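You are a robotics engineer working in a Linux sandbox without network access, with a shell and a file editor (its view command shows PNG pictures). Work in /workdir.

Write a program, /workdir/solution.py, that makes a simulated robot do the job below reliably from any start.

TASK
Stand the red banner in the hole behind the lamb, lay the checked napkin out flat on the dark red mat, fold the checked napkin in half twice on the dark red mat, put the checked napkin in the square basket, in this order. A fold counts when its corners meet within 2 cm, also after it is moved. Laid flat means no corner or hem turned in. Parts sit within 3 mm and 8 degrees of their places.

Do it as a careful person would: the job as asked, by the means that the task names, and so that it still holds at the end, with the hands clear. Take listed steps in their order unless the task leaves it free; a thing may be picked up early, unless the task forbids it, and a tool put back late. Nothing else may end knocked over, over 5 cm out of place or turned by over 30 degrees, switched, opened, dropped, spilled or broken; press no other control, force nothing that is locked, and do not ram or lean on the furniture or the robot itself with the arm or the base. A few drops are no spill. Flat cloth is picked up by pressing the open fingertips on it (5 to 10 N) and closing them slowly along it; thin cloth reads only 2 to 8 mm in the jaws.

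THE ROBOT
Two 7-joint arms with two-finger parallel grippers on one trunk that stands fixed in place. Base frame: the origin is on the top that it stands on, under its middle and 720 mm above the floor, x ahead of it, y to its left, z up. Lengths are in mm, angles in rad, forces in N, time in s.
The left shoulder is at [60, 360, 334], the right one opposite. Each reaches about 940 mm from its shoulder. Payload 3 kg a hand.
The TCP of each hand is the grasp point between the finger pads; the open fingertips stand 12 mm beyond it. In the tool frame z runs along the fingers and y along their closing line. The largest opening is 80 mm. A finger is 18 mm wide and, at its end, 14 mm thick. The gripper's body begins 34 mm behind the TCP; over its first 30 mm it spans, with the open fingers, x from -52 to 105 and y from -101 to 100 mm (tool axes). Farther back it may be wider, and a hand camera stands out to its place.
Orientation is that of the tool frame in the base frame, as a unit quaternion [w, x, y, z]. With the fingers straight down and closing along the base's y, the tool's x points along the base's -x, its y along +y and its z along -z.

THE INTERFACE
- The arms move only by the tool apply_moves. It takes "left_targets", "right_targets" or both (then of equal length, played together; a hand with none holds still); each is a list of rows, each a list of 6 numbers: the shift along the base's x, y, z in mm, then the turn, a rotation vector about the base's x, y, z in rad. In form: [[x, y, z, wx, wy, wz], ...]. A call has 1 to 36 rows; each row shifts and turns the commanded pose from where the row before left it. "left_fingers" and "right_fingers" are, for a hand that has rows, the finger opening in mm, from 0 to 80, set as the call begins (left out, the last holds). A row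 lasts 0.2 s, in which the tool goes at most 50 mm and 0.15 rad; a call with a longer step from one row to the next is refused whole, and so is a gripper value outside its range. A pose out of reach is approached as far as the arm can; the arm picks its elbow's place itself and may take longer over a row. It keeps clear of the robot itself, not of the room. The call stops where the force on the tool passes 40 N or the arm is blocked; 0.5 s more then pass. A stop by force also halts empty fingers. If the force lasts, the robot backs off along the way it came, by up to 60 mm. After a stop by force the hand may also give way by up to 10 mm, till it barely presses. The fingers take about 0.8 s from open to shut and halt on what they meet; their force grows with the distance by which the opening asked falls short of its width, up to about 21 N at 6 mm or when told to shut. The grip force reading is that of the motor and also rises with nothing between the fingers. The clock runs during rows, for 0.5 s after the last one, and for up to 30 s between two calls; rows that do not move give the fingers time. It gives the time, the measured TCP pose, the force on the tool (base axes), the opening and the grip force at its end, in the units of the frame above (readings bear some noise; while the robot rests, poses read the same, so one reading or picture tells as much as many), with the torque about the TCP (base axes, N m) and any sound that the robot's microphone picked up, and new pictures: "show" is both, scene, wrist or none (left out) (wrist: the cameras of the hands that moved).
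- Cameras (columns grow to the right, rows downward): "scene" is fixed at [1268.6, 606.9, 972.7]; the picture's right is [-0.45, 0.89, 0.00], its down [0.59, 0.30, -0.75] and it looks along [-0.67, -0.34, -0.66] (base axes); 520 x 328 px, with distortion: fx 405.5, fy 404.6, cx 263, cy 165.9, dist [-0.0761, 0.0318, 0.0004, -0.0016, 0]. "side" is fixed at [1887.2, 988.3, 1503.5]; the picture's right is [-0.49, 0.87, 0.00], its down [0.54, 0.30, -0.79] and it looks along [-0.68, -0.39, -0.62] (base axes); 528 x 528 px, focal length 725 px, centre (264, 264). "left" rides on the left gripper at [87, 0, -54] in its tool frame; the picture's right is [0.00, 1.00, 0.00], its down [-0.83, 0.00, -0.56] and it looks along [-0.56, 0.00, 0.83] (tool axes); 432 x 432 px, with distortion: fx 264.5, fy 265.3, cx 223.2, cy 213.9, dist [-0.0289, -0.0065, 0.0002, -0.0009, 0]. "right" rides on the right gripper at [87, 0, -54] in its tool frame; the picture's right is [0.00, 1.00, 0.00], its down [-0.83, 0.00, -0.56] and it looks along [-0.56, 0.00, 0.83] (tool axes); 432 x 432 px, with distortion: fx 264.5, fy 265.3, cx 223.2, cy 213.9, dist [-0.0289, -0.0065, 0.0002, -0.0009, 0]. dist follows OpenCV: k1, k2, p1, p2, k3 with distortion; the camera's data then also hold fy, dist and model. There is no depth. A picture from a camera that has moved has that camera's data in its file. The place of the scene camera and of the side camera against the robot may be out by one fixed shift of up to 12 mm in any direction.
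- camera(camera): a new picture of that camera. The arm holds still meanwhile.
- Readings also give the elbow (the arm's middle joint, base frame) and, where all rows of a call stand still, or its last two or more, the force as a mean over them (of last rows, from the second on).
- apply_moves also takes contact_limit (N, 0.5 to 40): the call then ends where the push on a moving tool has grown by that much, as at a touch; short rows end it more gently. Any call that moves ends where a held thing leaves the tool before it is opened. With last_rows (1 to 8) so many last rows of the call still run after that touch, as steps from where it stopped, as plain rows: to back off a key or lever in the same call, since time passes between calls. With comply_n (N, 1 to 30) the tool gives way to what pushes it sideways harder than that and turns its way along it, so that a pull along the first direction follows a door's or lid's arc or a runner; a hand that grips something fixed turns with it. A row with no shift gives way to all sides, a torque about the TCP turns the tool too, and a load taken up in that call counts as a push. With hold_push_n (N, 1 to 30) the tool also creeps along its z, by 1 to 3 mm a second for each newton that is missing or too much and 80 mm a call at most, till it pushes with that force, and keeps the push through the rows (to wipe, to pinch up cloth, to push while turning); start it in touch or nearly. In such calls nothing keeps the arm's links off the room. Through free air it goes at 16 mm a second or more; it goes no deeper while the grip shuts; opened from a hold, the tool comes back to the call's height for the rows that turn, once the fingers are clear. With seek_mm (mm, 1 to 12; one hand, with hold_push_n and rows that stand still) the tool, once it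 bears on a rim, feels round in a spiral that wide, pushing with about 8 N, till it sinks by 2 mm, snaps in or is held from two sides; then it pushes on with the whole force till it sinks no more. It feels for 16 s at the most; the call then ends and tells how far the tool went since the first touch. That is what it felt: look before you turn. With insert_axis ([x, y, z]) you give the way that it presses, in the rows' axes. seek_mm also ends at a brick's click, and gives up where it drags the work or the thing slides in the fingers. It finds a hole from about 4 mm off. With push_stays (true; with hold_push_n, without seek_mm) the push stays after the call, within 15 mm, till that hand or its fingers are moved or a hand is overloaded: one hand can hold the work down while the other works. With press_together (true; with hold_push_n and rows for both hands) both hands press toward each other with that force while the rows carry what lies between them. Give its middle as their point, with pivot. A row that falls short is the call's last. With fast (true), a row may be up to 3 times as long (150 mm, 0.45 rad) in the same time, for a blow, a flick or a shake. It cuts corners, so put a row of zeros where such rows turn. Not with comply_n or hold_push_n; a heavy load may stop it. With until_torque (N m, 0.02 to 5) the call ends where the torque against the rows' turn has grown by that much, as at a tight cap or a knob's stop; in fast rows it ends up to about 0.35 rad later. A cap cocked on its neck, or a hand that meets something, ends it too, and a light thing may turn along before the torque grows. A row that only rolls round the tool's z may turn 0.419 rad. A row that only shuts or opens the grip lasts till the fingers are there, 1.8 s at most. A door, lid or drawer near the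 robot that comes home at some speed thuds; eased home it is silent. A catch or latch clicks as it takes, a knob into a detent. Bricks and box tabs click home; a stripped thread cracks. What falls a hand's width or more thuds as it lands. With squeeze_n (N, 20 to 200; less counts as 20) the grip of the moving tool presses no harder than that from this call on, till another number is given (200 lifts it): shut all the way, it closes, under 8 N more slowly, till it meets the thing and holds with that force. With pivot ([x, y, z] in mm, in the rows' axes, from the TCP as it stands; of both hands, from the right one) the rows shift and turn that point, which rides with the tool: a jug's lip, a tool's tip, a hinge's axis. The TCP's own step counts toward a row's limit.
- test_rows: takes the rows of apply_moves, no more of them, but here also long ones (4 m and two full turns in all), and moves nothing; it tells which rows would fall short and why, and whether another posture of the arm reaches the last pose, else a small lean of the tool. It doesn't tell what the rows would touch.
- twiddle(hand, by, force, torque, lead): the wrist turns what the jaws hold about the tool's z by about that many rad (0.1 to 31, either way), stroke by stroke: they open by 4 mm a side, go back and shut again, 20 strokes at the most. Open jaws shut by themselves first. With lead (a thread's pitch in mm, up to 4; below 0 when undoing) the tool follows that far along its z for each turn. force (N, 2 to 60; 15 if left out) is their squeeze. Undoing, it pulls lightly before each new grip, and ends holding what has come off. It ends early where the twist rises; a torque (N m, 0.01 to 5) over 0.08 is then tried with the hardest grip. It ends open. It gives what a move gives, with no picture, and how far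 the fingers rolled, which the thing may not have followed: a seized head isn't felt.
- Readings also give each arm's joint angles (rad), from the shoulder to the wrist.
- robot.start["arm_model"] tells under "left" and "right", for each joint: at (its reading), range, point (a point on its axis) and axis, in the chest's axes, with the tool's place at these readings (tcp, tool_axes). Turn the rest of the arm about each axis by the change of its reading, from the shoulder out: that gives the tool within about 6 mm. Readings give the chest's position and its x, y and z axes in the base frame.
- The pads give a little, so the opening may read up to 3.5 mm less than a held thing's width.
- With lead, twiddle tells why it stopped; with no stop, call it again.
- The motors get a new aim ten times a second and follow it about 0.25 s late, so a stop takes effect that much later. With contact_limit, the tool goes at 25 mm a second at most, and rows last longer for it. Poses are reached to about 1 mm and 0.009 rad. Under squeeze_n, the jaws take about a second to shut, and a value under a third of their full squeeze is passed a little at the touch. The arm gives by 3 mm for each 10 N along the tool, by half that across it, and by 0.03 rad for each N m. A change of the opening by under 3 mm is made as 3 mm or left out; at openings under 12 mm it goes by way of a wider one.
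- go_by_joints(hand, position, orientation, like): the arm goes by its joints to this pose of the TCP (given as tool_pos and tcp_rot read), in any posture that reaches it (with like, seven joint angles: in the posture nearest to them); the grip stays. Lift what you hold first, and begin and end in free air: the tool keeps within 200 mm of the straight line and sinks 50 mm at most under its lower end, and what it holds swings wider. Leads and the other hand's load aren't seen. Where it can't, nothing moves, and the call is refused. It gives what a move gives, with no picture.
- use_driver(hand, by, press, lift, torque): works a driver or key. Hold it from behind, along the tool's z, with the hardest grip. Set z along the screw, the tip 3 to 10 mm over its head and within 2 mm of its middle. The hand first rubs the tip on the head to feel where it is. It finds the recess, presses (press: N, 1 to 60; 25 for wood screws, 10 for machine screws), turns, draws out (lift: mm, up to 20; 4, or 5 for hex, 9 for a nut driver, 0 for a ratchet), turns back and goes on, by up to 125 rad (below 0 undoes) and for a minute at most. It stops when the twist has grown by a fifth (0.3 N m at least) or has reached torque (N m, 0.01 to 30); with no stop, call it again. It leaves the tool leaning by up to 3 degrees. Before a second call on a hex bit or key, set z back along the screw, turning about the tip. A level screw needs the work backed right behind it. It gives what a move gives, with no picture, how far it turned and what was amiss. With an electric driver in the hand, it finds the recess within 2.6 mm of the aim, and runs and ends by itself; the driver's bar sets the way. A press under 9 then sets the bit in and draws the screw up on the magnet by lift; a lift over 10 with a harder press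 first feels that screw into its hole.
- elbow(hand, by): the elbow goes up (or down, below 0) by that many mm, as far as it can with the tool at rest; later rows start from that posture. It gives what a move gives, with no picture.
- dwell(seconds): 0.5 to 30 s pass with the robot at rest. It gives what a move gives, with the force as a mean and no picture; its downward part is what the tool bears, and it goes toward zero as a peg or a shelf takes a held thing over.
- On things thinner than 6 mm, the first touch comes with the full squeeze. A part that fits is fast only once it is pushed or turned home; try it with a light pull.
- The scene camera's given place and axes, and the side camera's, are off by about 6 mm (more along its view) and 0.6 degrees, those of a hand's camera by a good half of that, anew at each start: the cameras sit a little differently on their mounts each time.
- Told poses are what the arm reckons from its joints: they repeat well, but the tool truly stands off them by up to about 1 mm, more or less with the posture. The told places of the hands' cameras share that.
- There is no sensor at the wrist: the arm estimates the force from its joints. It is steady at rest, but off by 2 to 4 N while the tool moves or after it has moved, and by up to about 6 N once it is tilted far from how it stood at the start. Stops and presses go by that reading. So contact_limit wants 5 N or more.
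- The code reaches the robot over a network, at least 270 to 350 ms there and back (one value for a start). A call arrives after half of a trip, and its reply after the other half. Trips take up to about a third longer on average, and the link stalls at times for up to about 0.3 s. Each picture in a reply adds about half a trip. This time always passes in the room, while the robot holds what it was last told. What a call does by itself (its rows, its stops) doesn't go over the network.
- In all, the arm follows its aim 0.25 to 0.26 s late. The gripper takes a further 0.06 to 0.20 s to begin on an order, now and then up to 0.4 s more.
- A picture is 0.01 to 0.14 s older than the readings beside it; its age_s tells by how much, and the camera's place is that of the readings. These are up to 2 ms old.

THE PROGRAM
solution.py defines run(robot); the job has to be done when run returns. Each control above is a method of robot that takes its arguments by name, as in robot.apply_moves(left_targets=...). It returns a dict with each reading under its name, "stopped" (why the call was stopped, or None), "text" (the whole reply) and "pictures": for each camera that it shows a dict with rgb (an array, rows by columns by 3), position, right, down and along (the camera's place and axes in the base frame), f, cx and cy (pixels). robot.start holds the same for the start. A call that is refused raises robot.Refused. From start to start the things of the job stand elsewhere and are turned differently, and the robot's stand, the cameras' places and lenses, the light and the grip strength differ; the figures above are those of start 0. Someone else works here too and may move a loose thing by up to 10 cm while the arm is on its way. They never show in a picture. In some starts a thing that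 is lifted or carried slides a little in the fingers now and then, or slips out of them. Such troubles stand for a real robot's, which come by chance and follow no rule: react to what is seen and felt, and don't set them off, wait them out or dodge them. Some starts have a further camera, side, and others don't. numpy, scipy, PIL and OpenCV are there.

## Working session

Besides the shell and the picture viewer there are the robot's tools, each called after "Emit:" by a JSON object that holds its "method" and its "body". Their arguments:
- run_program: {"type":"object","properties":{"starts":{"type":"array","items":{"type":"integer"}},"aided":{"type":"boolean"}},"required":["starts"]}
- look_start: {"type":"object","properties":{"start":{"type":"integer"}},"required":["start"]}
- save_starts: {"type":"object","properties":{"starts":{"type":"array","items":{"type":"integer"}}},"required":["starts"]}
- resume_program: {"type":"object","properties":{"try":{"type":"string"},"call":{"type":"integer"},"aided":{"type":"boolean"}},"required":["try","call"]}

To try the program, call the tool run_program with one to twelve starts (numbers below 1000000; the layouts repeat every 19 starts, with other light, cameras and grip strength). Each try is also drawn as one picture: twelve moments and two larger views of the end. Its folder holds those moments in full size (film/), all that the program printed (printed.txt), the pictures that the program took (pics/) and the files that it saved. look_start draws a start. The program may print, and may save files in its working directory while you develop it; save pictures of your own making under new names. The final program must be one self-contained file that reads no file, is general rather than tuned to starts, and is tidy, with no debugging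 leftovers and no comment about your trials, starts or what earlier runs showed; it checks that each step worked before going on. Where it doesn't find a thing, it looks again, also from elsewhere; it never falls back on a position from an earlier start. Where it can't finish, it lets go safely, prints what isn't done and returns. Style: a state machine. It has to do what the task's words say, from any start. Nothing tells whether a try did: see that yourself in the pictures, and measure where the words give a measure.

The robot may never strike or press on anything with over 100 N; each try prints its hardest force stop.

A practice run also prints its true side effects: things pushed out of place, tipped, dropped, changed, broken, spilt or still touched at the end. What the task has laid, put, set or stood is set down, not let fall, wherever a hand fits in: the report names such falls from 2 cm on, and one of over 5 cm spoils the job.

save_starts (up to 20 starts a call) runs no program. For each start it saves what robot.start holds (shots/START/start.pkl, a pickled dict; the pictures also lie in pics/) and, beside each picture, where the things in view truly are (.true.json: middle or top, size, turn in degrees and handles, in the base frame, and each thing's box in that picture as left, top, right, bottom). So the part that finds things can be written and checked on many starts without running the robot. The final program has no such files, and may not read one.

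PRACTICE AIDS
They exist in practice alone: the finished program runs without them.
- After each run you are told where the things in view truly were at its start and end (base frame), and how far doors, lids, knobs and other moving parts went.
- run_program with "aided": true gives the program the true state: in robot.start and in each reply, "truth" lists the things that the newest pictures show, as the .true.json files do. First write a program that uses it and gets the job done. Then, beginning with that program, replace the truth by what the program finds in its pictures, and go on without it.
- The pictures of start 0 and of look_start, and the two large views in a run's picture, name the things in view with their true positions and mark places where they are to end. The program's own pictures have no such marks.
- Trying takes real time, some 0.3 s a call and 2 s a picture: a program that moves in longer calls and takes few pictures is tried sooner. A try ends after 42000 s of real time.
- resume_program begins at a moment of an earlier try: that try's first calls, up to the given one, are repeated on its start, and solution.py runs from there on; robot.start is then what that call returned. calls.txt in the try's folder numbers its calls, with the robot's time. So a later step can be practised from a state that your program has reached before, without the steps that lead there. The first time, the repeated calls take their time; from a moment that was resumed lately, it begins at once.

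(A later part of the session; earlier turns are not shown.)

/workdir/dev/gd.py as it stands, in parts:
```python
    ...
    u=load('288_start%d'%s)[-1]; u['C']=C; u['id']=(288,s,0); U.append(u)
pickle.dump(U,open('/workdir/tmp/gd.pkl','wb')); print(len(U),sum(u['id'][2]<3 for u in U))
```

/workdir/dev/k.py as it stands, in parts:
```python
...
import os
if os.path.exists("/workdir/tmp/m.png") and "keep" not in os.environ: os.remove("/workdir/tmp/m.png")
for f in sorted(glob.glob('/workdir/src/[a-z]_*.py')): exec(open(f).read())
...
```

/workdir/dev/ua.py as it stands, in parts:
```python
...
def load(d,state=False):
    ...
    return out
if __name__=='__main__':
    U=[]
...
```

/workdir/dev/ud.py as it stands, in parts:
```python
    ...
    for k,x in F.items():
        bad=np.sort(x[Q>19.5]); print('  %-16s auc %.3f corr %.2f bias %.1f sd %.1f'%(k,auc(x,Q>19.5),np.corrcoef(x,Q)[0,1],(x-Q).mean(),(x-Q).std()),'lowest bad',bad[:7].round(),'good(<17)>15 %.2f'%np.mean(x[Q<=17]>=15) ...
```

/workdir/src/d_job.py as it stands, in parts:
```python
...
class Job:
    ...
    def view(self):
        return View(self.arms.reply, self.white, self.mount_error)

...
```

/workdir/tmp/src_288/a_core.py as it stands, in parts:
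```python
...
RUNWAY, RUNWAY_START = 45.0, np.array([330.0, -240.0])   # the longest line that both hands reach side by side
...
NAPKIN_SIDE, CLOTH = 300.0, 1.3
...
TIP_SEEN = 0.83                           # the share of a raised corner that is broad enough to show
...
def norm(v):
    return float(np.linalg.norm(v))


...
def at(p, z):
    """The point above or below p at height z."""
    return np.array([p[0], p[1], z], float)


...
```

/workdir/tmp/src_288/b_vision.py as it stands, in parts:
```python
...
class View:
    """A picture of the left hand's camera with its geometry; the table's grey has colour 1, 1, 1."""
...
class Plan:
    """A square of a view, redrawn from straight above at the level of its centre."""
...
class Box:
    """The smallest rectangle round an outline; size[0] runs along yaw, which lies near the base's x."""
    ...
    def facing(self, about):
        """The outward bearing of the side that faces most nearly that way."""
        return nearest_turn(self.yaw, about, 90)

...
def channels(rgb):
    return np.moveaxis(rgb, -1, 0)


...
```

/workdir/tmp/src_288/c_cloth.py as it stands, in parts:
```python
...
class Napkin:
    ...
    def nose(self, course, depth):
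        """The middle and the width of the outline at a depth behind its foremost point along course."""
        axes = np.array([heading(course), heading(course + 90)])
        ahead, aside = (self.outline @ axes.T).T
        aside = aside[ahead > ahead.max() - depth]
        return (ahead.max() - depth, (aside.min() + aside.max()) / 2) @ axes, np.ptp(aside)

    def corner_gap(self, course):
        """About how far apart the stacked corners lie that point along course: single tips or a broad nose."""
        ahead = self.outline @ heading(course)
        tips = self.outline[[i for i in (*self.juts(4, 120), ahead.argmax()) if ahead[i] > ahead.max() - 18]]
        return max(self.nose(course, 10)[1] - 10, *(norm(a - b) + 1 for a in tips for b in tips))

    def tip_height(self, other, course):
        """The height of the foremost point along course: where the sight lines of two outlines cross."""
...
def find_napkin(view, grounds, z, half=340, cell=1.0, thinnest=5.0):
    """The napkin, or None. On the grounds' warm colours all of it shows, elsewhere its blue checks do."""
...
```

```bash
cd /workdir && cat > dev/ge.py <<'E'
from k import *
U=[u for u in pickle.load(open('/workdir/tmp/gd.pkl','rb')) if u['id'][2]<3]
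for u in U:
    V=lambda q:View(q,u['white'],u['err']); G=[Box(u['mat']),Box(u['basket'])]; lv=9+2*CLOTH
    top=find_napkin(V(u['q0']),G,5.3); close=find_napkin(V(u['q1']),G,lv,120,0.5)
    if not(top and close): continue
    u['course']=course=top.box.facing(RUNWAY)+135; u['close']=close; u['top']=top; u['G']=G
    fine=find_napkin(close.view,G,lv,120,0.5,thinnest=1.5); u['fine']=fine
    u['apart']=fine.corner_gap(course); u['raised']=max(close.tip_height(top,course)-lv,0)/TIP_SEEN
    C=u['C']; u['Q']=max(norm(a-b) for a,b in combinations(C,2)); u['flat']=max(norm((a-b)[:2]) for a,b in combinations(C,2)); u['dz']=np.ptp(C[:,2])
U=[u for u in U if 'Q' in u]
def report(name,f,key='Q',S=None):
    S=S or U; x,y=np.array([(f(u),u[key]) for u in S]).T; bad=y>=19
    print(name,'n',len(x),'corr %.2f'%np.corrcoef(x,y)[0,1],'bias %.1f sd %.1f'%((x-y).mean(),(x-y).std()),' '.join('>%d: %d/%d bad, %d/%d good'%(t,(x[bad]>t).sum(),bad.sum(),(x[y<15]>t).sum(),(y<15).sum()) for t in (14,16,18)))
if __name__=='__main__':
    report('old',lambda u:norm((u['apart'],u['raised']))); report('apart',lambda u:u['apart'],'flat'); report('raised',lambda u:u['raised'],'dz')
    ims=[]
    for u in sorted(U,key=lambda u:u['apart']-u['flat'])[:12]:
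        c=u['close']; p=Plan(c.view,at(c.nose(u['course'],10)[0],c.level),26,0.25); r,g,b=channels(p.rgb)
        im=np.ascontiguousarray((np.clip(p.rgb,0,1)**.7*255).astype(np.uint8)[...,::-1]); px=lambda P:np.round((P-p.low)/p.cell).astype(np.int32)
        cv2.polylines(im,[px(u['fine'].outline)],True,(0,255,0))
        if u['id'][0]!=288:
            for P in u['C']:
                o=c.view.origin; cv2.circle(im,tuple(map(int,px((o+(P-o)*(c.level-o[2])/(P[2]-o[2]))[:2]))),2,(0,0,255),-1)
        cv2.putText(im,'%d %.0f/%.0f'%(u['id'][1],u['apart'],u['flat']),(3,14),0,.5,(0,255,255))
        m=cv2.applyColorMap((np.clip((b/(r+1e-3)-0.2)/0.8,0,1)*255).astype(np.uint8),cv2.COLORMAP_VIRIDIS); ims.append(np.vstack([im,m]))
    cv2.imwrite('/workdir/tmp/m.png',np.vstack([np.hstack(ims[i:i+6]) for i in (0,6)]))
E
python3 dev/ge.py
```

```text
old n 155 corr 0.71 bias -1.9 sd 4.0 >14: 31/37 bad, 18/88 good >16: 28/37 bad, 5/88 good >18: 23/37 bad, 3/88 good
apart n 155 corr 0.72 bias -2.7 sd 4.3 >14: 15/18 bad, 10/109 good >16: 14/18 bad, 1/109 good >18: 14/18 bad, 0/109 good
raised n 155 corr 0.61 bias -2.3 sd 4.7 >14: 7/10 bad, 7/138 good >16: 5/10 bad, 0/138 good >18: 3/10 bad, 0/138 good
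```

View /workdir/tmp/m.png

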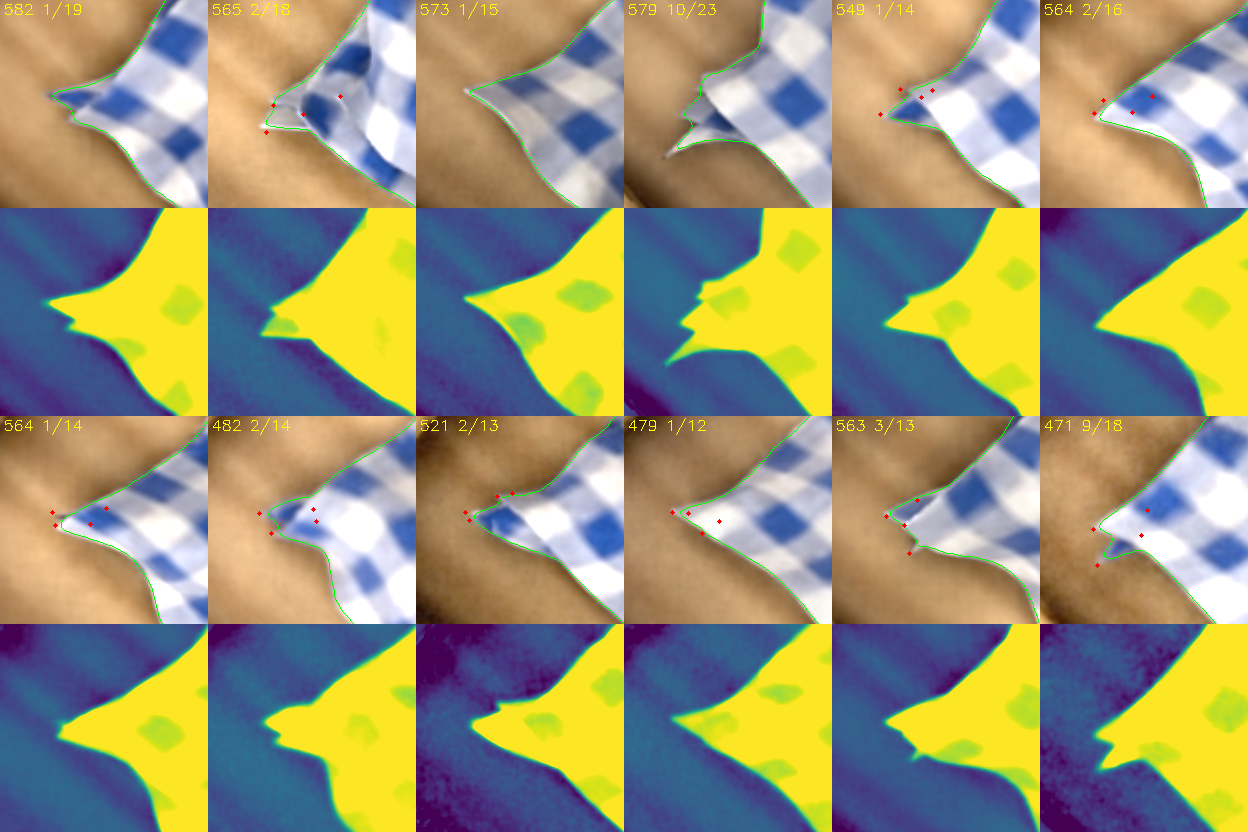

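```bash
cd /workdir; ls; ls src; wc -l src/*; cat dev/ge.py
```

```text
__pycache__
dev
log.txt
mk.sh
pics
runs
shots
solution.py
src
start0
tmp
a_core.py
b_vision.py
c_cloth.py
d_job.py
  271 src/a_core.py
  352 src/b_vision.py
  189 src/c_cloth.py
  686 src/d_job.py
 1498 total
from k import *
U=[u for u in pickle.load(open('/workdir/tmp/gd.pkl','rb')) if u['id'][2]<3]
for u in U:
    V=lambda q:View(q,u['white'],u['err']); G=[Box(u['mat']),Box(u['basket'])]; lv=9+2*CLOTH
    top=find_napkin(V(u['q0']),G,5.3); close=find_napkin(V(u['q1']),G,lv,120,0.5)
    if not(top and close): continue
    u['course']=course=top.box.facing(RUNWAY)+135; u['close']=close; u['top']=top; u['G']=G
    fine=find_napkin(close.view,G,lv,120,0.5,thinnest=1.5); u['fine']=fine
    u['apart']=fine.corner_gap(course); u['raised']=max(close.tip_height(top,course)-lv,0)/TIP_SEEN
    C=u['C']; u['Q']=max(norm(a-b) for a,b in combinations(C,2)); u['flat']=max(norm((a-b)[:2]) for a,b in combinations(C,2)); u['dz']=np.ptp(C[:,2])
U=[u for u in U if 'Q' in u]
def report(name,f,key='Q',S=None):
    S=S or U; x,y=np.array([(f(u),u[key]) for u in S]).T; bad=y>=19
    print(name,'n',len(x),'corr %.2f'%np.corrcoef(x,y)[0,1],'bias %.1f sd %.1f'%((x-y).mean(),(x-y).std()),' '.join('>%d: %d/%d bad, %d/%d good'%(t,(x[bad]>t).sum(),bad.sum(),(x[y<15]>t).sum(),(y<15).sum()) for t in (14,16,18)))
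if __name__=='__main__':
    report('old',lambda u:norm((u['apart'],u['raised']))); report('apart',lambda u:u['apart'],'flat'); report('raised',lambda u:u['raised'],'dz')
    ims=[]
    for u in sorted(U,key=lambda u:u['apart']-u['flat'])[:12]:
        c=u['close']; p=Plan(c.view,at(c.nose(u['course'],10)[0],c.level),26,0.25); r,g,b=channels(p.rgb)
        im=np.ascontiguousarray((np.clip(p.rgb,0,1)**.7*255).astype(np.uint8)[...,::-1]); px=lambda P:np.round((P-p.low)/p.cell).astype(np.int32)
        cv2.polylines(im,[px(u['fine'].outline)],True,(0,255,0))
        if u['id'][0]!=288:
            for P in u['C']:
                o=c.view.origin; cv2.circle(im,tuple(map(int,px((o+(P-o)*(c.level-o[2])/(P[2]-o[2]))[:2]))),2,(0,0,255),-1)
        cv2.putText(im,'%d %.0f/%.0f'%(u['id'][1],u['apart'],u['flat']),(3,14),0,.5,(0,255,255))
        m=cv2.applyColorMap((np.clip((b/(r+1e-3)-0.2)/0.8,0,1)*255).astype(np.uint8),cv2.COLORMAP_VIRIDIS); ims.append(np.vstack([im,m]))
    cv2.imwrite('/workdir/tmp/m.png',np.vstack([np.hstack(ims[i:i+6]) for i in (0,6)]))
```

```bash
cd /workdir; cat src/d_*.py
```

```text
# ---------------------------------------------------------------- the job

class Job:
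    """The state machine. Each state is a method that returns the next state, or None at the end."""

    STEPS = ('stand the banner in the hole behind the lamb', 'lay the napkin out flat on the mat',
             'fold the napkin in half', 'fold the napkin in half again', 'put the napkin in the basket')
    CHECKPOINTS = ('survey', 'seek_hole', 'check_banner', 'inspect_napkin', 'check_corners', 'check_basket')
    VISITS = {'survey': 3, 'inspect_napkin': 32, 'spread_napkin': 9, 'check_corners': 24, 'nip_corners': 16,
              'pat_corners': 10, 'inspect_basket': 14, 'bring_basket': 10, 'return_basket': 10, 'check_basket': 14}
    GAP_LIMITS = (16, 17, 18, 20, 20, np.inf)  # for the corners, after so many touch-ups

    def __init__(self, robot):
        self.arms = Arms(robot)
        self.white = np.ones(3)               # the table's colour in this light
        self.mount_error = np.zeros((2, 3))   # the camera's shift and tilt on the hand
        self.mat = self.basket = self.home = self.napkin = None
        self.hole = self.block = self.ball = self.flag = self.over_block = None
        self.trailing = 0.0                   # the bearing of the napkin's side that was last dragged open
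        self.turned = 0                       # by how much spreading has turned the napkin: 0 or 90
        self.gap = 0.0                        # between the folded napkin's corners
        self.steps_done = self.touch_ups = 0
        self.given_up = False
        self.history = ['start']

    def run(self):
        self.given_up = not self.work_from(self.survey)
        if self.given_up and self.home:
            self.history.clear()
            self.work_from(self.check_basket)
        with suppress(Setback):
            self.arms.travel(LEFT, REST[LEFT], tool())
        undone = list(self.STEPS[self.steps_done:])
        undone += ["make the napkin's corners meet"] * (self.gap > CORNERS_MEET)
        undone += ['put the basket back in its place'] * self.basket_is_away()
        print('\n'.join(f'Not done: {step}.' for step in undone) or 'The job is done.')

    def work_from(self, state):
        """Run the states to their end, or return False. After a setback, go back to the latest checkpoint."""
        checkpoint, setbacks = state, 0
        while state:
            name = state.__name__
            self.history.append(name)
            if self.history.count(name) > self.VISITS.get(name, 6) or setbacks > 3:
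                print(f'Giving up: {name} does not succeed.')
                self.let_go()
                return False
            if name in self.CHECKPOINTS:
                checkpoint = state
            try:
                state, setbacks = state(), 0
            except Setback as setback:
                print(f'{name}: {setback}')
                self.let_go()
                state, setbacks = checkpoint, setbacks + 1
        return True

    def let_go(self):
        """Set down what the hands hold, the banner in its block, and take them clear."""
        arms = self.arms
        holding = list(filter(arms.holds, BOTH))
        if holding and self.over_block:
            with suppress(Setback):
                arms.travel(LEFT, *self.over_block)
        height = min((arms.position(hand)[2] for hand in holding), default=0)
        if height > 30:
            arms.lower_until_touch(holding, height - 24)
        for opening, height in ((30, 90), (80, TRAVEL_Z)):
            with suppress(Setback):
                arms.set_fingers(BOTH, opening)
            with suppress(Setback):
                arms.rise(BOTH, height)
        for hand in BOTH:
            arms.untwist(hand)

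    # ---- looking

    def view(self):
        return View(self.arms.reply, self.white, self.mount_error)

    def look_from(self, camera, yaw, pitch):
        rotation, fingers = tool(yaw, pitch), None if self.arms.holds(LEFT) else 80
        self.arms.travel(LEFT, camera - rotation @ CAMERA_IN_TOOL, rotation, fingers=fingers, picture=True)
        return self.view()

    def look_down(self, place, height, yaw=0.0, pitch=CAMERA_TILT):
        return self.look_from(at(place, height), yaw, pitch)

    def search(self, what, find, first=None):
        """Look over the table from one place after another until find succeeds."""
        middle = -150.0 if self.mat is None else self.mat.centre[1]
        places = [(x, middle + y) for x, y in ((440, 480), (540, 380), (420, 250), (420, 60), (400, 600))]
        for place in ([] if first is None else [within_reach(LEFT, first, 0, 520)]) + places:
            found = find(self.look_down(place, 520))
            if found is not None:
                return found
        raise Setback(f'{what} is not to be seen')

    def rest_right_arm(self):
        if norm(self.arms.aim[RIGHT][0] - REST[RIGHT]) > 20:
            self.arms.travel(RIGHT, REST[RIGHT], tool())
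        for hand in BOTH:
            self.arms.untwist(hand)

    def survey(self):
        """Learn the light, the mat's place and how the camera sits on the hand."""
        self.rest_right_arm()
        self.white = np.ones(3)
        self.white = self.search('the table', table_colour)
        mat = find_mat(self.view()) or self.search('the mat', find_mat)
        place = np.array([mat.centre[0], mat.corners()[:, 1].max() - MAT_SIZE[1] / 2])
        for aside in (80, 20, -40):
            error = find_mount_error(self.look_down(place + (-20, aside), 220))
            if error is not None:
                self.mount_error[0] += error
                break
        else:
            raise Setback('the finger pads do not show against the mat')
        for height in (520, 570):
            self.mat = find_mat(self.look_down(place + (0, 40), height))
            if self.mat and np.abs(self.mat.size - MAT_SIZE).max() < 40:
                return self.seek_hole
            place = self.mat.centre if self.mat else place
        raise Setback('the mat does not show whole')

    # ---- the banner

    def outward(self, place):
        return bearing(place[:2] - SHOULDER[LEFT])

    def locate_upright_banner(self, place):
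        """The ball and the flag's bearing of a banner that stands at about this place, or None."""
        views = []
        for turn in (20, -50, -90, 55):
            yaw = self.outward(place) + turn + 8 * self.history[:-1].count(self.history[-1])
            views.append(self.look_from(at(place[:2] - 90 * heading(yaw), CROSS_HEIGHT + 180), yaw, 15))
            ball = find_ball(views, place)
            flag = None if ball is None else find_flag(views, ball)
            if flag is not None:
                return ball, flag
        return None

    def notice_block(self):
        block = find_block(self.view())
        if block is not None:
            self.block = block

    def seek_hole(self):
        """Find the lamb from above, then the hole behind it from nearer by."""
        lamb = self.search('the lamb', find_lamb)
        self.notice_block()
        yaw = self.outward(lamb)
        for turn, out in ((0, 50), (-40, 90), (30, 20)):
            self.hole = find_hole(self.look_down(lamb + out * heading(yaw), 295, yaw + turn))
            if self.hole is not None:
                return self.plant_banner if self.arms.holds(LEFT) else self.seek_banner
        raise Setback('the hole behind the lamb is not to be seen')

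    def seek_banner(self):
        """Find the banner in its block, and which way its flag points."""
        if self.block is None:
            self.block = self.search("the banner's block", find_block)
        found = self.locate_upright_banner(self.block)
        if found is None:
            raise Setback('the banner does not stand in its block')
        self.ball, self.flag = found
        return self.take_banner

    def take_banner(self):
        """Grip the pole just under its ball, the flag between the fingers, and draw it out."""
        arms = self.arms
        yaw = nearest_turn(self.flag, self.outward(self.ball) - 45, 180)
        axis = unit(at(np.tan(np.radians(BLOCK_LEAN)) * heading(self.flag), 1))
        rotation = turn_onto(UP, axis) @ tool(yaw, POLE_PITCH)
        arms.travel(LEFT, self.ball + 40 * axis, rotation, fingers=44, picture=True)
        view = self.view()
        spots = yellow_spots(view, self.ball, self.ball[2], 6)
        if not spots:
            raise Setback('the banner is no longer where it was')
        ball = view.on_level(spots[0], self.ball[2])
        arms.follow({LEFT: [(ball - GRIP_BELOW_BALL * axis, None), (None, None)]}, step=15, picture=True)
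        view = self.view()
        seen = find_held_ball(view)
        if seen is None or norm(seen - view.pixel(ball)) > 25:
            raise Setback('the banner is not between the fingers')
        arms.set_fingers([LEFT], 0)
        if not 5 < arms.opening(LEFT) < 12:
            raise Setback('the fingers did not close on the pole')
        self.over_block = arms.aim[LEFT][0] + 60 * UP, rotation
        arms.shift({LEFT: 60 * axis}, step=10)
        return self.plant_banner

    def plant_banner(self):
        """Bring the pole's foot over the hole by sight and lower it until it bears."""
        arms = self.arms
        rotation = tool(self.outward(self.hole) - 8 * self.history[:-1].count('plant_banner'), POLE_PITCH)
        hover = at(self.hole, HOLE_TOP + POLE_LENGTH - GRIP_BELOW_BALL + 42)
        arms.follow({LEFT: [(hover + 6 * UP, rotation), (hover, None), (None, None)]}, step=30, picture=True)
        for _ in range(6):
            view = self.view()
            pole, hole = find_held_pole(view), find_hole(view)
            if pole is None or hole is None:
                return self.seek_hole
            self.hole = hole
            foot, axis = pole
            if angle_between(axis, UP) > 3 or norm((hole - foot)[:2]) > 8:
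                turn = turn_onto(axis, UP)
                arms.follow({LEFT: [(hole + 42 * UP + turn @ (view.tool_position - foot), turn @ view.tool_rotation),
                                    (None, None)]}, step=15, picture=True)
                continue
            arms.shift({LEFT: hole + 5 * UP - foot}, step=10)
            sunk = arms.lower_until_touch([LEFT], HOLE_DEPTH + 9) - 5
            if sunk > HOLE_DEPTH - 6:
                arms.shift({LEFT: 2 * UP})
                arms.set_fingers([LEFT], 44)
                self.over_block = None
                arms.shift({LEFT: 60 * UP}, step=15)
                return self.check_banner
            arms.follow({LEFT: [(view.tool_position, None), (None, None)]}, step=10, picture=True)
        raise Setback('the pole does not go into the hole')

    def check_banner(self):
        """See that the banner's ball stands straight over the hole."""
        found = self.locate_upright_banner(self.hole)
        if found is None or angle_between(found[0] - self.hole + HOLE_DEPTH * UP, UP) > 8:
            raise Setback('the banner does not stand in the hole')
        self.steps_done = 1
        return self.inspect_napkin

    # ---- the napkin

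    def locate_napkin(self):
        def from_afar(view):
            return find_napkin(view, [self.mat], MAT_TOP, 440, 2)

        napkin = self.napkin
        for attempt in range(4):
            if napkin is None:
                napkin = self.search('the napkin', from_afar)
            place, size = (napkin.box.centre, norm(napkin.box.size)) if isinstance(napkin, Napkin) else napkin
            height = np.clip(0.9 * size + 60 * attempt, 290, 480)
            over = within_reach(LEFT, place - (25 * attempt, 0), 0, min(660, 1080 - height))
            view = self.look_down(over, height, 0, 18)
            napkin = find_napkin(view, [self.mat, self.basket], MAT_TOP + CLOTH)
            if napkin and napkin.whole and norm(napkin.box.centre - place) < 90:
                self.napkin = napkin
                return napkin
        raise Setback('the napkin does not show whole')

    def level_camera(self):
        """Look at the napkin again with the hand turned half round; it truly lies midway between the two sights."""
        first = self.napkin
        second = find_napkin(self.look_from(first.view.origin, -180, 18), [self.mat], MAT_TOP + CLOTH)
        if second and second.whole and norm(second.box.centre - first.box.centre) < 20:
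            seen, reverse = (at(centroid(napkin.outline), MAT_TOP) for napkin in (first, second))
            self.mount_error[1] = find_mount_tilt(first.view, seen, (seen + reverse) / 2)

    def work_place(self, aside=-30):
        """Where on the mat both arms reach well, about that far to the left."""
        x, y = self.mat.centre
        return np.array([np.clip(465, x - 62, x + 62), np.clip(aside, y - 80, y + 110)])

    def inspect_napkin(self):
        """Tell from the napkin's outline what it needs next."""
        self.rest_right_arm()
        napkin = self.locate_napkin()
        if self.mat.holds(napkin.outline) and not self.mount_error[1].any():
            self.level_camera()
            napkin = self.locate_napkin()
        self.steps_done, reached = 1, self.steps_done
        if not self.mat.holds(napkin.outline, 60):
            fetch = self.history.count('fetch_napkin') < 2 and not self.basket
            return self.fetch_napkin if fetch else self.shake_out_napkin
        last, hem = self.history[-2], napkin.side(self.trailing + 180)
        if last == 'spread_napkin' and napkin.share > 0.78 and hem.in_reach():
            if hem.bend > 13 or max(napkin.slack(hem.facing)) > 12:
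                return self.smooth_napkin
        if napkin.share > 0.92 and napkin.bluntest_corner().blunt < 28:
            if last in ('spread_napkin', 'smooth_napkin'):
                return self.tidy_top_corner
            if last == 'tidy_top_corner' and napkin.bluntest_corner().blunt > 9:
                return self.tidy_blunt_corner
        if self.mat.holds(napkin.outline):
            if napkin.is_flat():
                self.steps_done = 2
                return self.fold_once
            if reached >= 2 and napkin.is_folded(1):
                self.steps_done = 3
                return self.fold_again
            if reached >= 3 and napkin.is_folded(2):
                self.steps_done = 4
                return self.nip_corners
        if napkin.best_hem(self.trailing) and self.history[-6:].count('spread_napkin') < 3:
            return self.spread_napkin
        if napkin.diagonal() and self.history[-2:].count('open_napkin') == 0:
            return self.open_napkin
        return self.shake_out_napkin

    def press(self, poses, opening, level=MAT_TOP + CLOTH, depth=2.0, brush=0.0):
        """Set the open fingertips on cloth whose top lies at that level; the arm gives by depth.

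        brush is a shift along which they skim over the cloth on their way there.
        """
        arms, paths, touch = self.arms, {}, {}
        for hand, (place, rotation) in poses.items():
< truncated lines 308-399 >
...st_turn(bearing(corner.inward), easy_yaw(LEFT, place), 180)
        if can_press(LEFT, place):
            self.pinch({LEFT: (place, tool(yaw))}, 40, self.ground(place) + CLOTH)
        else:
            self.gather(LEFT, corner.point + 26 * corner.inward, yaw, 0, 80)
        arms.rise([LEFT], 50, step=10)
        self.check_holding([LEFT])
        y = max(-230, self.mat.centre[1] - 170)
        arms.follow({LEFT: [(at(place, 430), None), ((620, max(place[1], y + 280), 430), tool(-60)),
                            ((660, y + 580, 430), None), (None, None)]}, step=25)
        self.check_holding([LEFT])
        path = (660, 540, 380), (620, 300, 110), (570, 150, 45), (520, 0, 45), (523, 8, 24)
        arms.follow({LEFT: [((x, y + ahead, z), None) for x, ahead, z in path]}, step=25)
        arms.set_fingers([LEFT], 50)
        self.napkin, self.trailing = (np.array([560, y + 170]), 450), 80
        return self.inspect_napkin

    def open_napkin(self):
        """Hang the napkin from two opposite corners and lay it down as a triangle, which shows two hems."""
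        ridge = self.pinch_ridge(self.napkin.diagonal(), 44)
        place = self.work_place()
        ridge.turn = -90
        self.lay_doubled(ridge, place - (155, 20), 0, 212)
        self.napkin, self.trailing = (place + (50, -20), 470), 180
        return self.inspect_napkin

    def spread_napkin(self):
        """Hang the napkin from the two corners of one hem and draw it out over the mat."""
        arms, hem = self.arms, self.napkin.best_hem(self.trailing)
        ridge = self.pinch_ridge(hem.corner_grips(), 47)
        turn, facing = (-90, 0) if nearest_turn(hem.facing - ridge.turn, 0) > 0 else (0, -90)
        self.turned = (self.turned + 90 * round((facing - hem.facing) / 90)) % 180
        place = self.work_place(-60 if self.turned else -100)
        ridge.swing(place - 30 * heading(facing), 200, turn, step=25)
        ridge.lead(place, facing, [(-170, 310), (-170, 310)], step=25)
        self.check_holding(BOTH)
        descent = (-170, 270), (-125, 225), (45, 75), (108, 36), (98, 25), (100, 20), (100, 16), (112, 16)
        ridge.lead(place, facing, descent, step=[20, 20, 20, 20, 4, 2, 0.8, 4])
        arms.move_jaws({h: at(38 * heading(facing), 0) for h in BOTH}, 66)
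        arms.rise(BOTH, TRAVEL_Z, step=25)
        self.napkin, self.trailing = (place, 425), facing + 180
        return self.inspect_napkin

    def smooth_napkin(self):
        """Set a fingertip on each corner of the hem that was laid last, and draw the cloth taut."""
        facing = self.trailing + 180
        hem, slack = self.napkin.side(facing), self.napkin.slack(facing)
        outward = heading(self.napkin.box.facing(facing))
        strokes = [self.mat.nearest(corner.point + (length + 10) * outward + apart * hem.along, -10) - corner.point
                   for corner, length, apart in zip((hem.first, hem.second), slack, (-6, 6))]
        grips = deal([(*grip, stroke) for grip, stroke in zip(hem.corner_grips(-12), strokes)])
        across = bearing(grips[RIGHT][0] - grips[LEFT][0])
        self.press({hand: (grips[hand][0], tool(across + turn)) for hand, turn in zip(BOTH, (0, 180))}, 30)
        self.arms.shift({hand: at(grips[hand][2], 0) for hand in BOTH}, step=2)
        self.arms.rise(BOTH, TRAVEL_Z, step=25)
        return self.inspect_napkin

    def flatten(self, corner):
        """Brush a corner outward, pinch a pleat just behind its tip and draw it out again; that bends the tip down."""
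        arms, outward = self.arms, at(-corner.inward, 0)
        hand = min(BOTH, key=lambda hand: abs(reach(hand, corner.ideal) - 600))
        if hand == RIGHT:
            arms.travel(LEFT, REST[LEFT], tool())
        place = corner.ideal + 31 * corner.inward
        yaw = nearest_turn(bearing(outward) + 90, easy_yaw(hand, place), 180)
        self.press({hand: (place, tool(yaw))}, 40, depth=0.7, brush=-45 * corner.inward)
        arms.move_jaws({hand: -18.5 * outward}, 3)
        with suppress(Slipped):
            arms.shift({hand: -UP}, step=0.8)
        arms.move_jaws({hand: 22.5 * outward}, 48)
        arms.rise([hand], TRAVEL_Z, step=25)

    def tidy_top_corner(self):
        """The corner that the folds bring to the top has nothing to weigh it down, so it must not curl up."""
        self.flatten(self.napkin.side(90 - self.turned).second)
        return self.inspect_napkin

    def tidy_blunt_corner(self):
        """Open a corner that is turned in."""
        self.flatten(self.napkin.bluntest_corner())
        return self.inspect_napkin

    def lay_doubled(self, ridge, start, facing, drop=150.0):
        """Lift a ridge till both halves hang free, and lay them down together from start on."""
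        self.arms.rise(BOTH, drop + 20, step=18)
        ridge.swing(start, drop + 20, nearest_turn(facing + 90, -45, 180), step=20)
        self.check_holding(BOTH)
        descent = drop * np.array([(0.07, 1.03), (0.47, 0.88), (0.8, 0.67), (1.1, 0.39)])
        ridge.lead(start, facing, [*descent, (drop + 45, 30), (drop + 65, 24), (drop + 75, 22)], step=[14] * 6 + [4])
        self.arms.move_jaws({h: at(10 * heading(facing), 0) for h in BOTH}, 28)
        self.arms.rise(BOTH, TRAVEL_Z, step=25)

    def fold_once(self):
        """Lift the napkin by the middles of two opposite hems and lay it down doubled, turned as it first lay."""
        ridge = self.pinch_ridge(self.napkin.halving_grips(self.turned), 44)
        place = self.work_place()
        self.lay_doubled(ridge, place + (0, 145), -90)
        self.napkin, self.trailing, self.turned = (place, 410), 90, 0
        return self.inspect_napkin

    def fold_again(self):
        """Lift the strip by the middles of its long sides and lay it down doubled."""
        hems = self.napkin.side(90)
        grip, _ = hems.middle_grip(4, 1)
        opposite = grip + 124 * left_of(hems.along) + 3 * hems.along
        ridge = self.pinch_ridge([(grip, hems.along), (opposite, hems.along)], 46)
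        start = self.mat.nearest(RUNWAY_START, -45)
        self.lay_doubled(ridge, start, RUNWAY)
        self.napkin, self.trailing = (start + 160 * heading(RUNWAY), 220), RUNWAY + 135
        return self.inspect_napkin

    def look_at_corners(self):
        """The outline of the four stacked corners from close by, and the bearing along which they point."""
        course = self.napkin.box.facing(RUNWAY) + 135
        place = self.napkin.corner_toward(heading(course)).point
        view = self.look_from(at(place, 150), course + 180, 20)
        close = find_napkin(view, [self.mat, self.basket], self.ground(place) + 2 * CLOTH, 120, 0.5)
        if close is None or norm(close.nose(course, 10)[0] - place) > 35:
            raise Setback("the napkin's corners are not where they were")
        return close, course

    def off_wall(self, place):
        """In the basket, the nearest place at which a finger clears the wall."""
        return self.basket.nearest(place, -29) if self.basket and self.basket.holds(place, 10) else place

    def gather_corners(self, inset):
        """Shut the left hand on the four corners, that far in from their tips, and lift them just off the ground."""
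        close, course = self.look_at_corners()
        middle, width = close.nose(course, inset + FINGER_WIDTH / 2)
        half = np.clip(width + 12, 30 + 2 * inset, 78) / 2
        middle += FINGER_WIDTH / 2 * heading(course)
        pads = [self.off_wall(middle + half * heading(course + turn)) for turn in (90, -90)]
        place, across = np.mean(pads, 0), pads[0] - pads[1]
        self.gather(LEFT, place, bearing(across) + 90, 5, norm(across))
        self.arms.shift({LEFT: 4 * UP}, step=2)
        return place

    def release_corners(self):
        self.arms.set_fingers([LEFT], 44)
        self.arms.rise([LEFT], 70, step=15)

    def nip_corners(self):
        """Push the four corners onto one another."""
        self.gather_corners(9)
        self.release_corners()
        return self.check_corners

    def pat_corners(self):
        """Bend the tips that stand up down onto the others with the shut fingers."""
        close, course = self.look_at_corners()
        place = self.off_wall(close.nose(course, 14)[0] + 9 * heading(course))
        self.press({LEFT: (place, tool(course + 180, 5))}, 0, self.ground(place) + 3 * CLOTH, 0)
        self.arms.rise([LEFT], 70, step=15)
        return self.check_corners

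    def check_corners(self):
        """See whether the four corners meet, on the mat or in the basket."""
        self.rest_right_arm()
        if self.basket and self.touch_ups:
            self.locate_basket()
        if self.locate_napkin().is_packet():
            close, course = self.look_at_corners()
            fine = find_napkin(close.view, [self.mat, self.basket], close.level, 120, 0.5, thinnest=1.5)
            apart = (fine or close).corner_gap(course)
            raised = max(close.tip_height(self.napkin, course) - close.level, 0) / TIP_SEEN
            self.gap = norm((apart, raised))
            if self.gap > self.GAP_LIMITS[self.touch_ups]:
                self.touch_ups += 1
                return self.pat_corners if raised > max(apart, 14) else self.nip_corners
        self.touch_ups = 0
        return self.inspect_basket

    # ---- the basket

    def locate_basket(self):
        self.rest_right_arm()
        self.basket = self.search('the basket', find_basket, self.basket and self.basket.centre - (40, 0))
        self.home = self.home or self.basket
        self.notice_block()
        return self.basket

    def basket_is_away(self):
        return self.home is not None and norm(self.basket.centre - self.home.centre) > 25

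    def berth(self):
        """The place for the basket just beyond the napkin's crease, and the bearing that leads into it."""
        facing = self.napkin.box.facing(RUNWAY)
        return self.napkin.box.centre + (NAPKIN_SIDE / 4 + 32 + BASKET_SIDE / 2) * heading(facing), facing

    def inspect_basket(self):
        """See how the basket stands to the folded napkin."""
        basket, napkin = self.locate_basket(), self.locate_napkin()
        if basket.holds(napkin.outline) or not napkin.is_packet():
            return self.check_basket
        goal, facing = self.berth()
        ready = norm(basket.centre - goal) < 25 and abs(basket.facing(facing) - facing) < 12
        return self.lay_in_basket if ready or basket.holds(napkin.box.centre, 70) else self.bring_basket

    def carry_basket(self, goal, facing):
        """Carry the basket by its far wall, just over the table and round the banner's block; facing is that wall's."""
        arms, start, home = self.arms, self.basket.centre, self.home

        def pose(centre, facing, level):
            grip = centre + (BASKET_SIDE - BASKET_WALL) / 2 * heading(facing)
            return at(grip, level + BASKET_RIM - 9), tool(facing - 90)

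        stages = [(start, self.basket.facing(-22))]
        lane = max(self.block[0] + 170, 600)
        ends = np.clip([start[1], goal[1]], self.block[1] - 120, self.block[1] + 160)
        if np.ptp(ends) > 30:
            stages += [(np.array([lane, y]), home.yaw) for y in ends]
        stages += [(goal + 20 * (goal[1] < ends[1] < ends[0] - 30), facing), (goal, facing)]
        levels = [MAT_TOP * self.mat.holds(centre, 20) for centre in (start, goal)]
        arms.travel(LEFT, *pose(*stages[0], levels[0] + 45), fingers=24)
        arms.go(LEFT, *pose(*stages[0], levels[0]), step=6)
        arms.set_fingers([LEFT], 0)
        if not 3 < arms.opening(LEFT) < 12:
            raise Setback("the fingers did not close on the basket's wall")
        try:
            arms.follow({LEFT: [pose(*stage, 36) for stage in stages]}, step=[4] + [18] * (len(stages) - 1))
            arms.lower_until_touch([LEFT], 35.5 - levels[1], force=14)
        finally:
            facing = bearing(arms.rotation(LEFT)[:, 1])
            centre = arms.position(LEFT)[:2] - BASKET_SIDE / 2 * heading(facing)
            self.basket = Box(centre + BASKET_SIDE / np.sqrt(2) * heading(facing + np.arange(45, 360, 90)).T)
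        arms.set_fingers([LEFT], 20)
        arms.rise([LEFT], 80, step=15)

    def bring_basket(self):
        """Both hands cannot reach the basket where it stands, so bring it to the napkin."""
        goal, facing = self.berth()
        self.carry_basket(goal, facing - 90)
        return self.inspect_basket

    def take_open_edge(self):
        """Gather both ends of the edge opposite the crease and lift the napkin by it."""
        arms, facing = self.arms, self.napkin.box.facing(RUNWAY)
        right = self.napkin.corner_toward(heading(facing - 135)).point + 14 * heading(facing + 45)
        left = self.gather_corners(10)
        arms.go(LEFT, at(left, self.ground(left) + 20), tool(facing - 75, -23))
        self.check_holding([LEFT])
        arms.travel(RIGHT, at(right + 40 * heading(facing - 90), 90), tool(facing + 45, -12))
        self.gather(RIGHT, right, facing + 45, -12, 56)
        arms.shift({RIGHT: 4 * UP})
        ridge = Ridge(arms, norm(right - left) - 5, bearing(right - left), -20, splay=25)
        ridge.lead((left + right) / 2, facing, [(0, 26), (0, 34)], step=5)
        self.check_holding(BOTH)
        ridge.lead((left + right) / 2, facing, [(20, 90), (80, 160), (140, 205)], step=12)
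        self.check_holding(BOTH)
        return ridge

    def lay_in_basket(self):
        """Hanging from its open edge the napkin keeps its corners together; lay it in that way, crease first."""
        arms, basket = self.arms, self.basket
        ridge = self.take_open_edge()
        facing = basket.facing(ridge.turn + 90)
        ridge.turn, ridge.length = facing - 90, ridge.length + 5
        floor = self.ground(basket.centre)
        descent = (81, 205), (86, 175), (86, 175), (76, 155), (26, 125), (-26, 85), (-51, 45), (-56, floor + 18)
        ridge.lead(basket.centre, facing, descent, step=[12, 12, 12, 8, 8, 8, 8, 3])
        arms.set_fingers([RIGHT], 24)
        arms.rise([RIGHT], 100)
        arms.shift({RIGHT: at(80 * heading(ridge.turn), 50)})
        arms.go(LEFT, at(arms.aim[LEFT][0], floor + 17), tool(facing - 45, 25))
        self.release_corners()
        self.napkin = (basket.centre, BASKET_SIDE)
        return self.check_corners

    def return_basket(self):
        """Put the basket back where it stood."""
        self.carry_basket(self.home.centre, self.home.yaw)
        return self.check_basket

    def check_basket(self):
        """See that the basket is back in its place with the folded napkin in it."""
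        basket = self.locate_basket()
        if self.basket_is_away():
            return self.return_basket
        self.napkin = (basket.centre, BASKET_SIDE)
        napkin = self.locate_napkin()
        if napkin.is_packet() and basket.holds(napkin.outline, 10):
            self.steps_done = 5
            return None
        return None if self.given_up else self.inspect_napkin


def run(robot):
    Job(robot).run()
```

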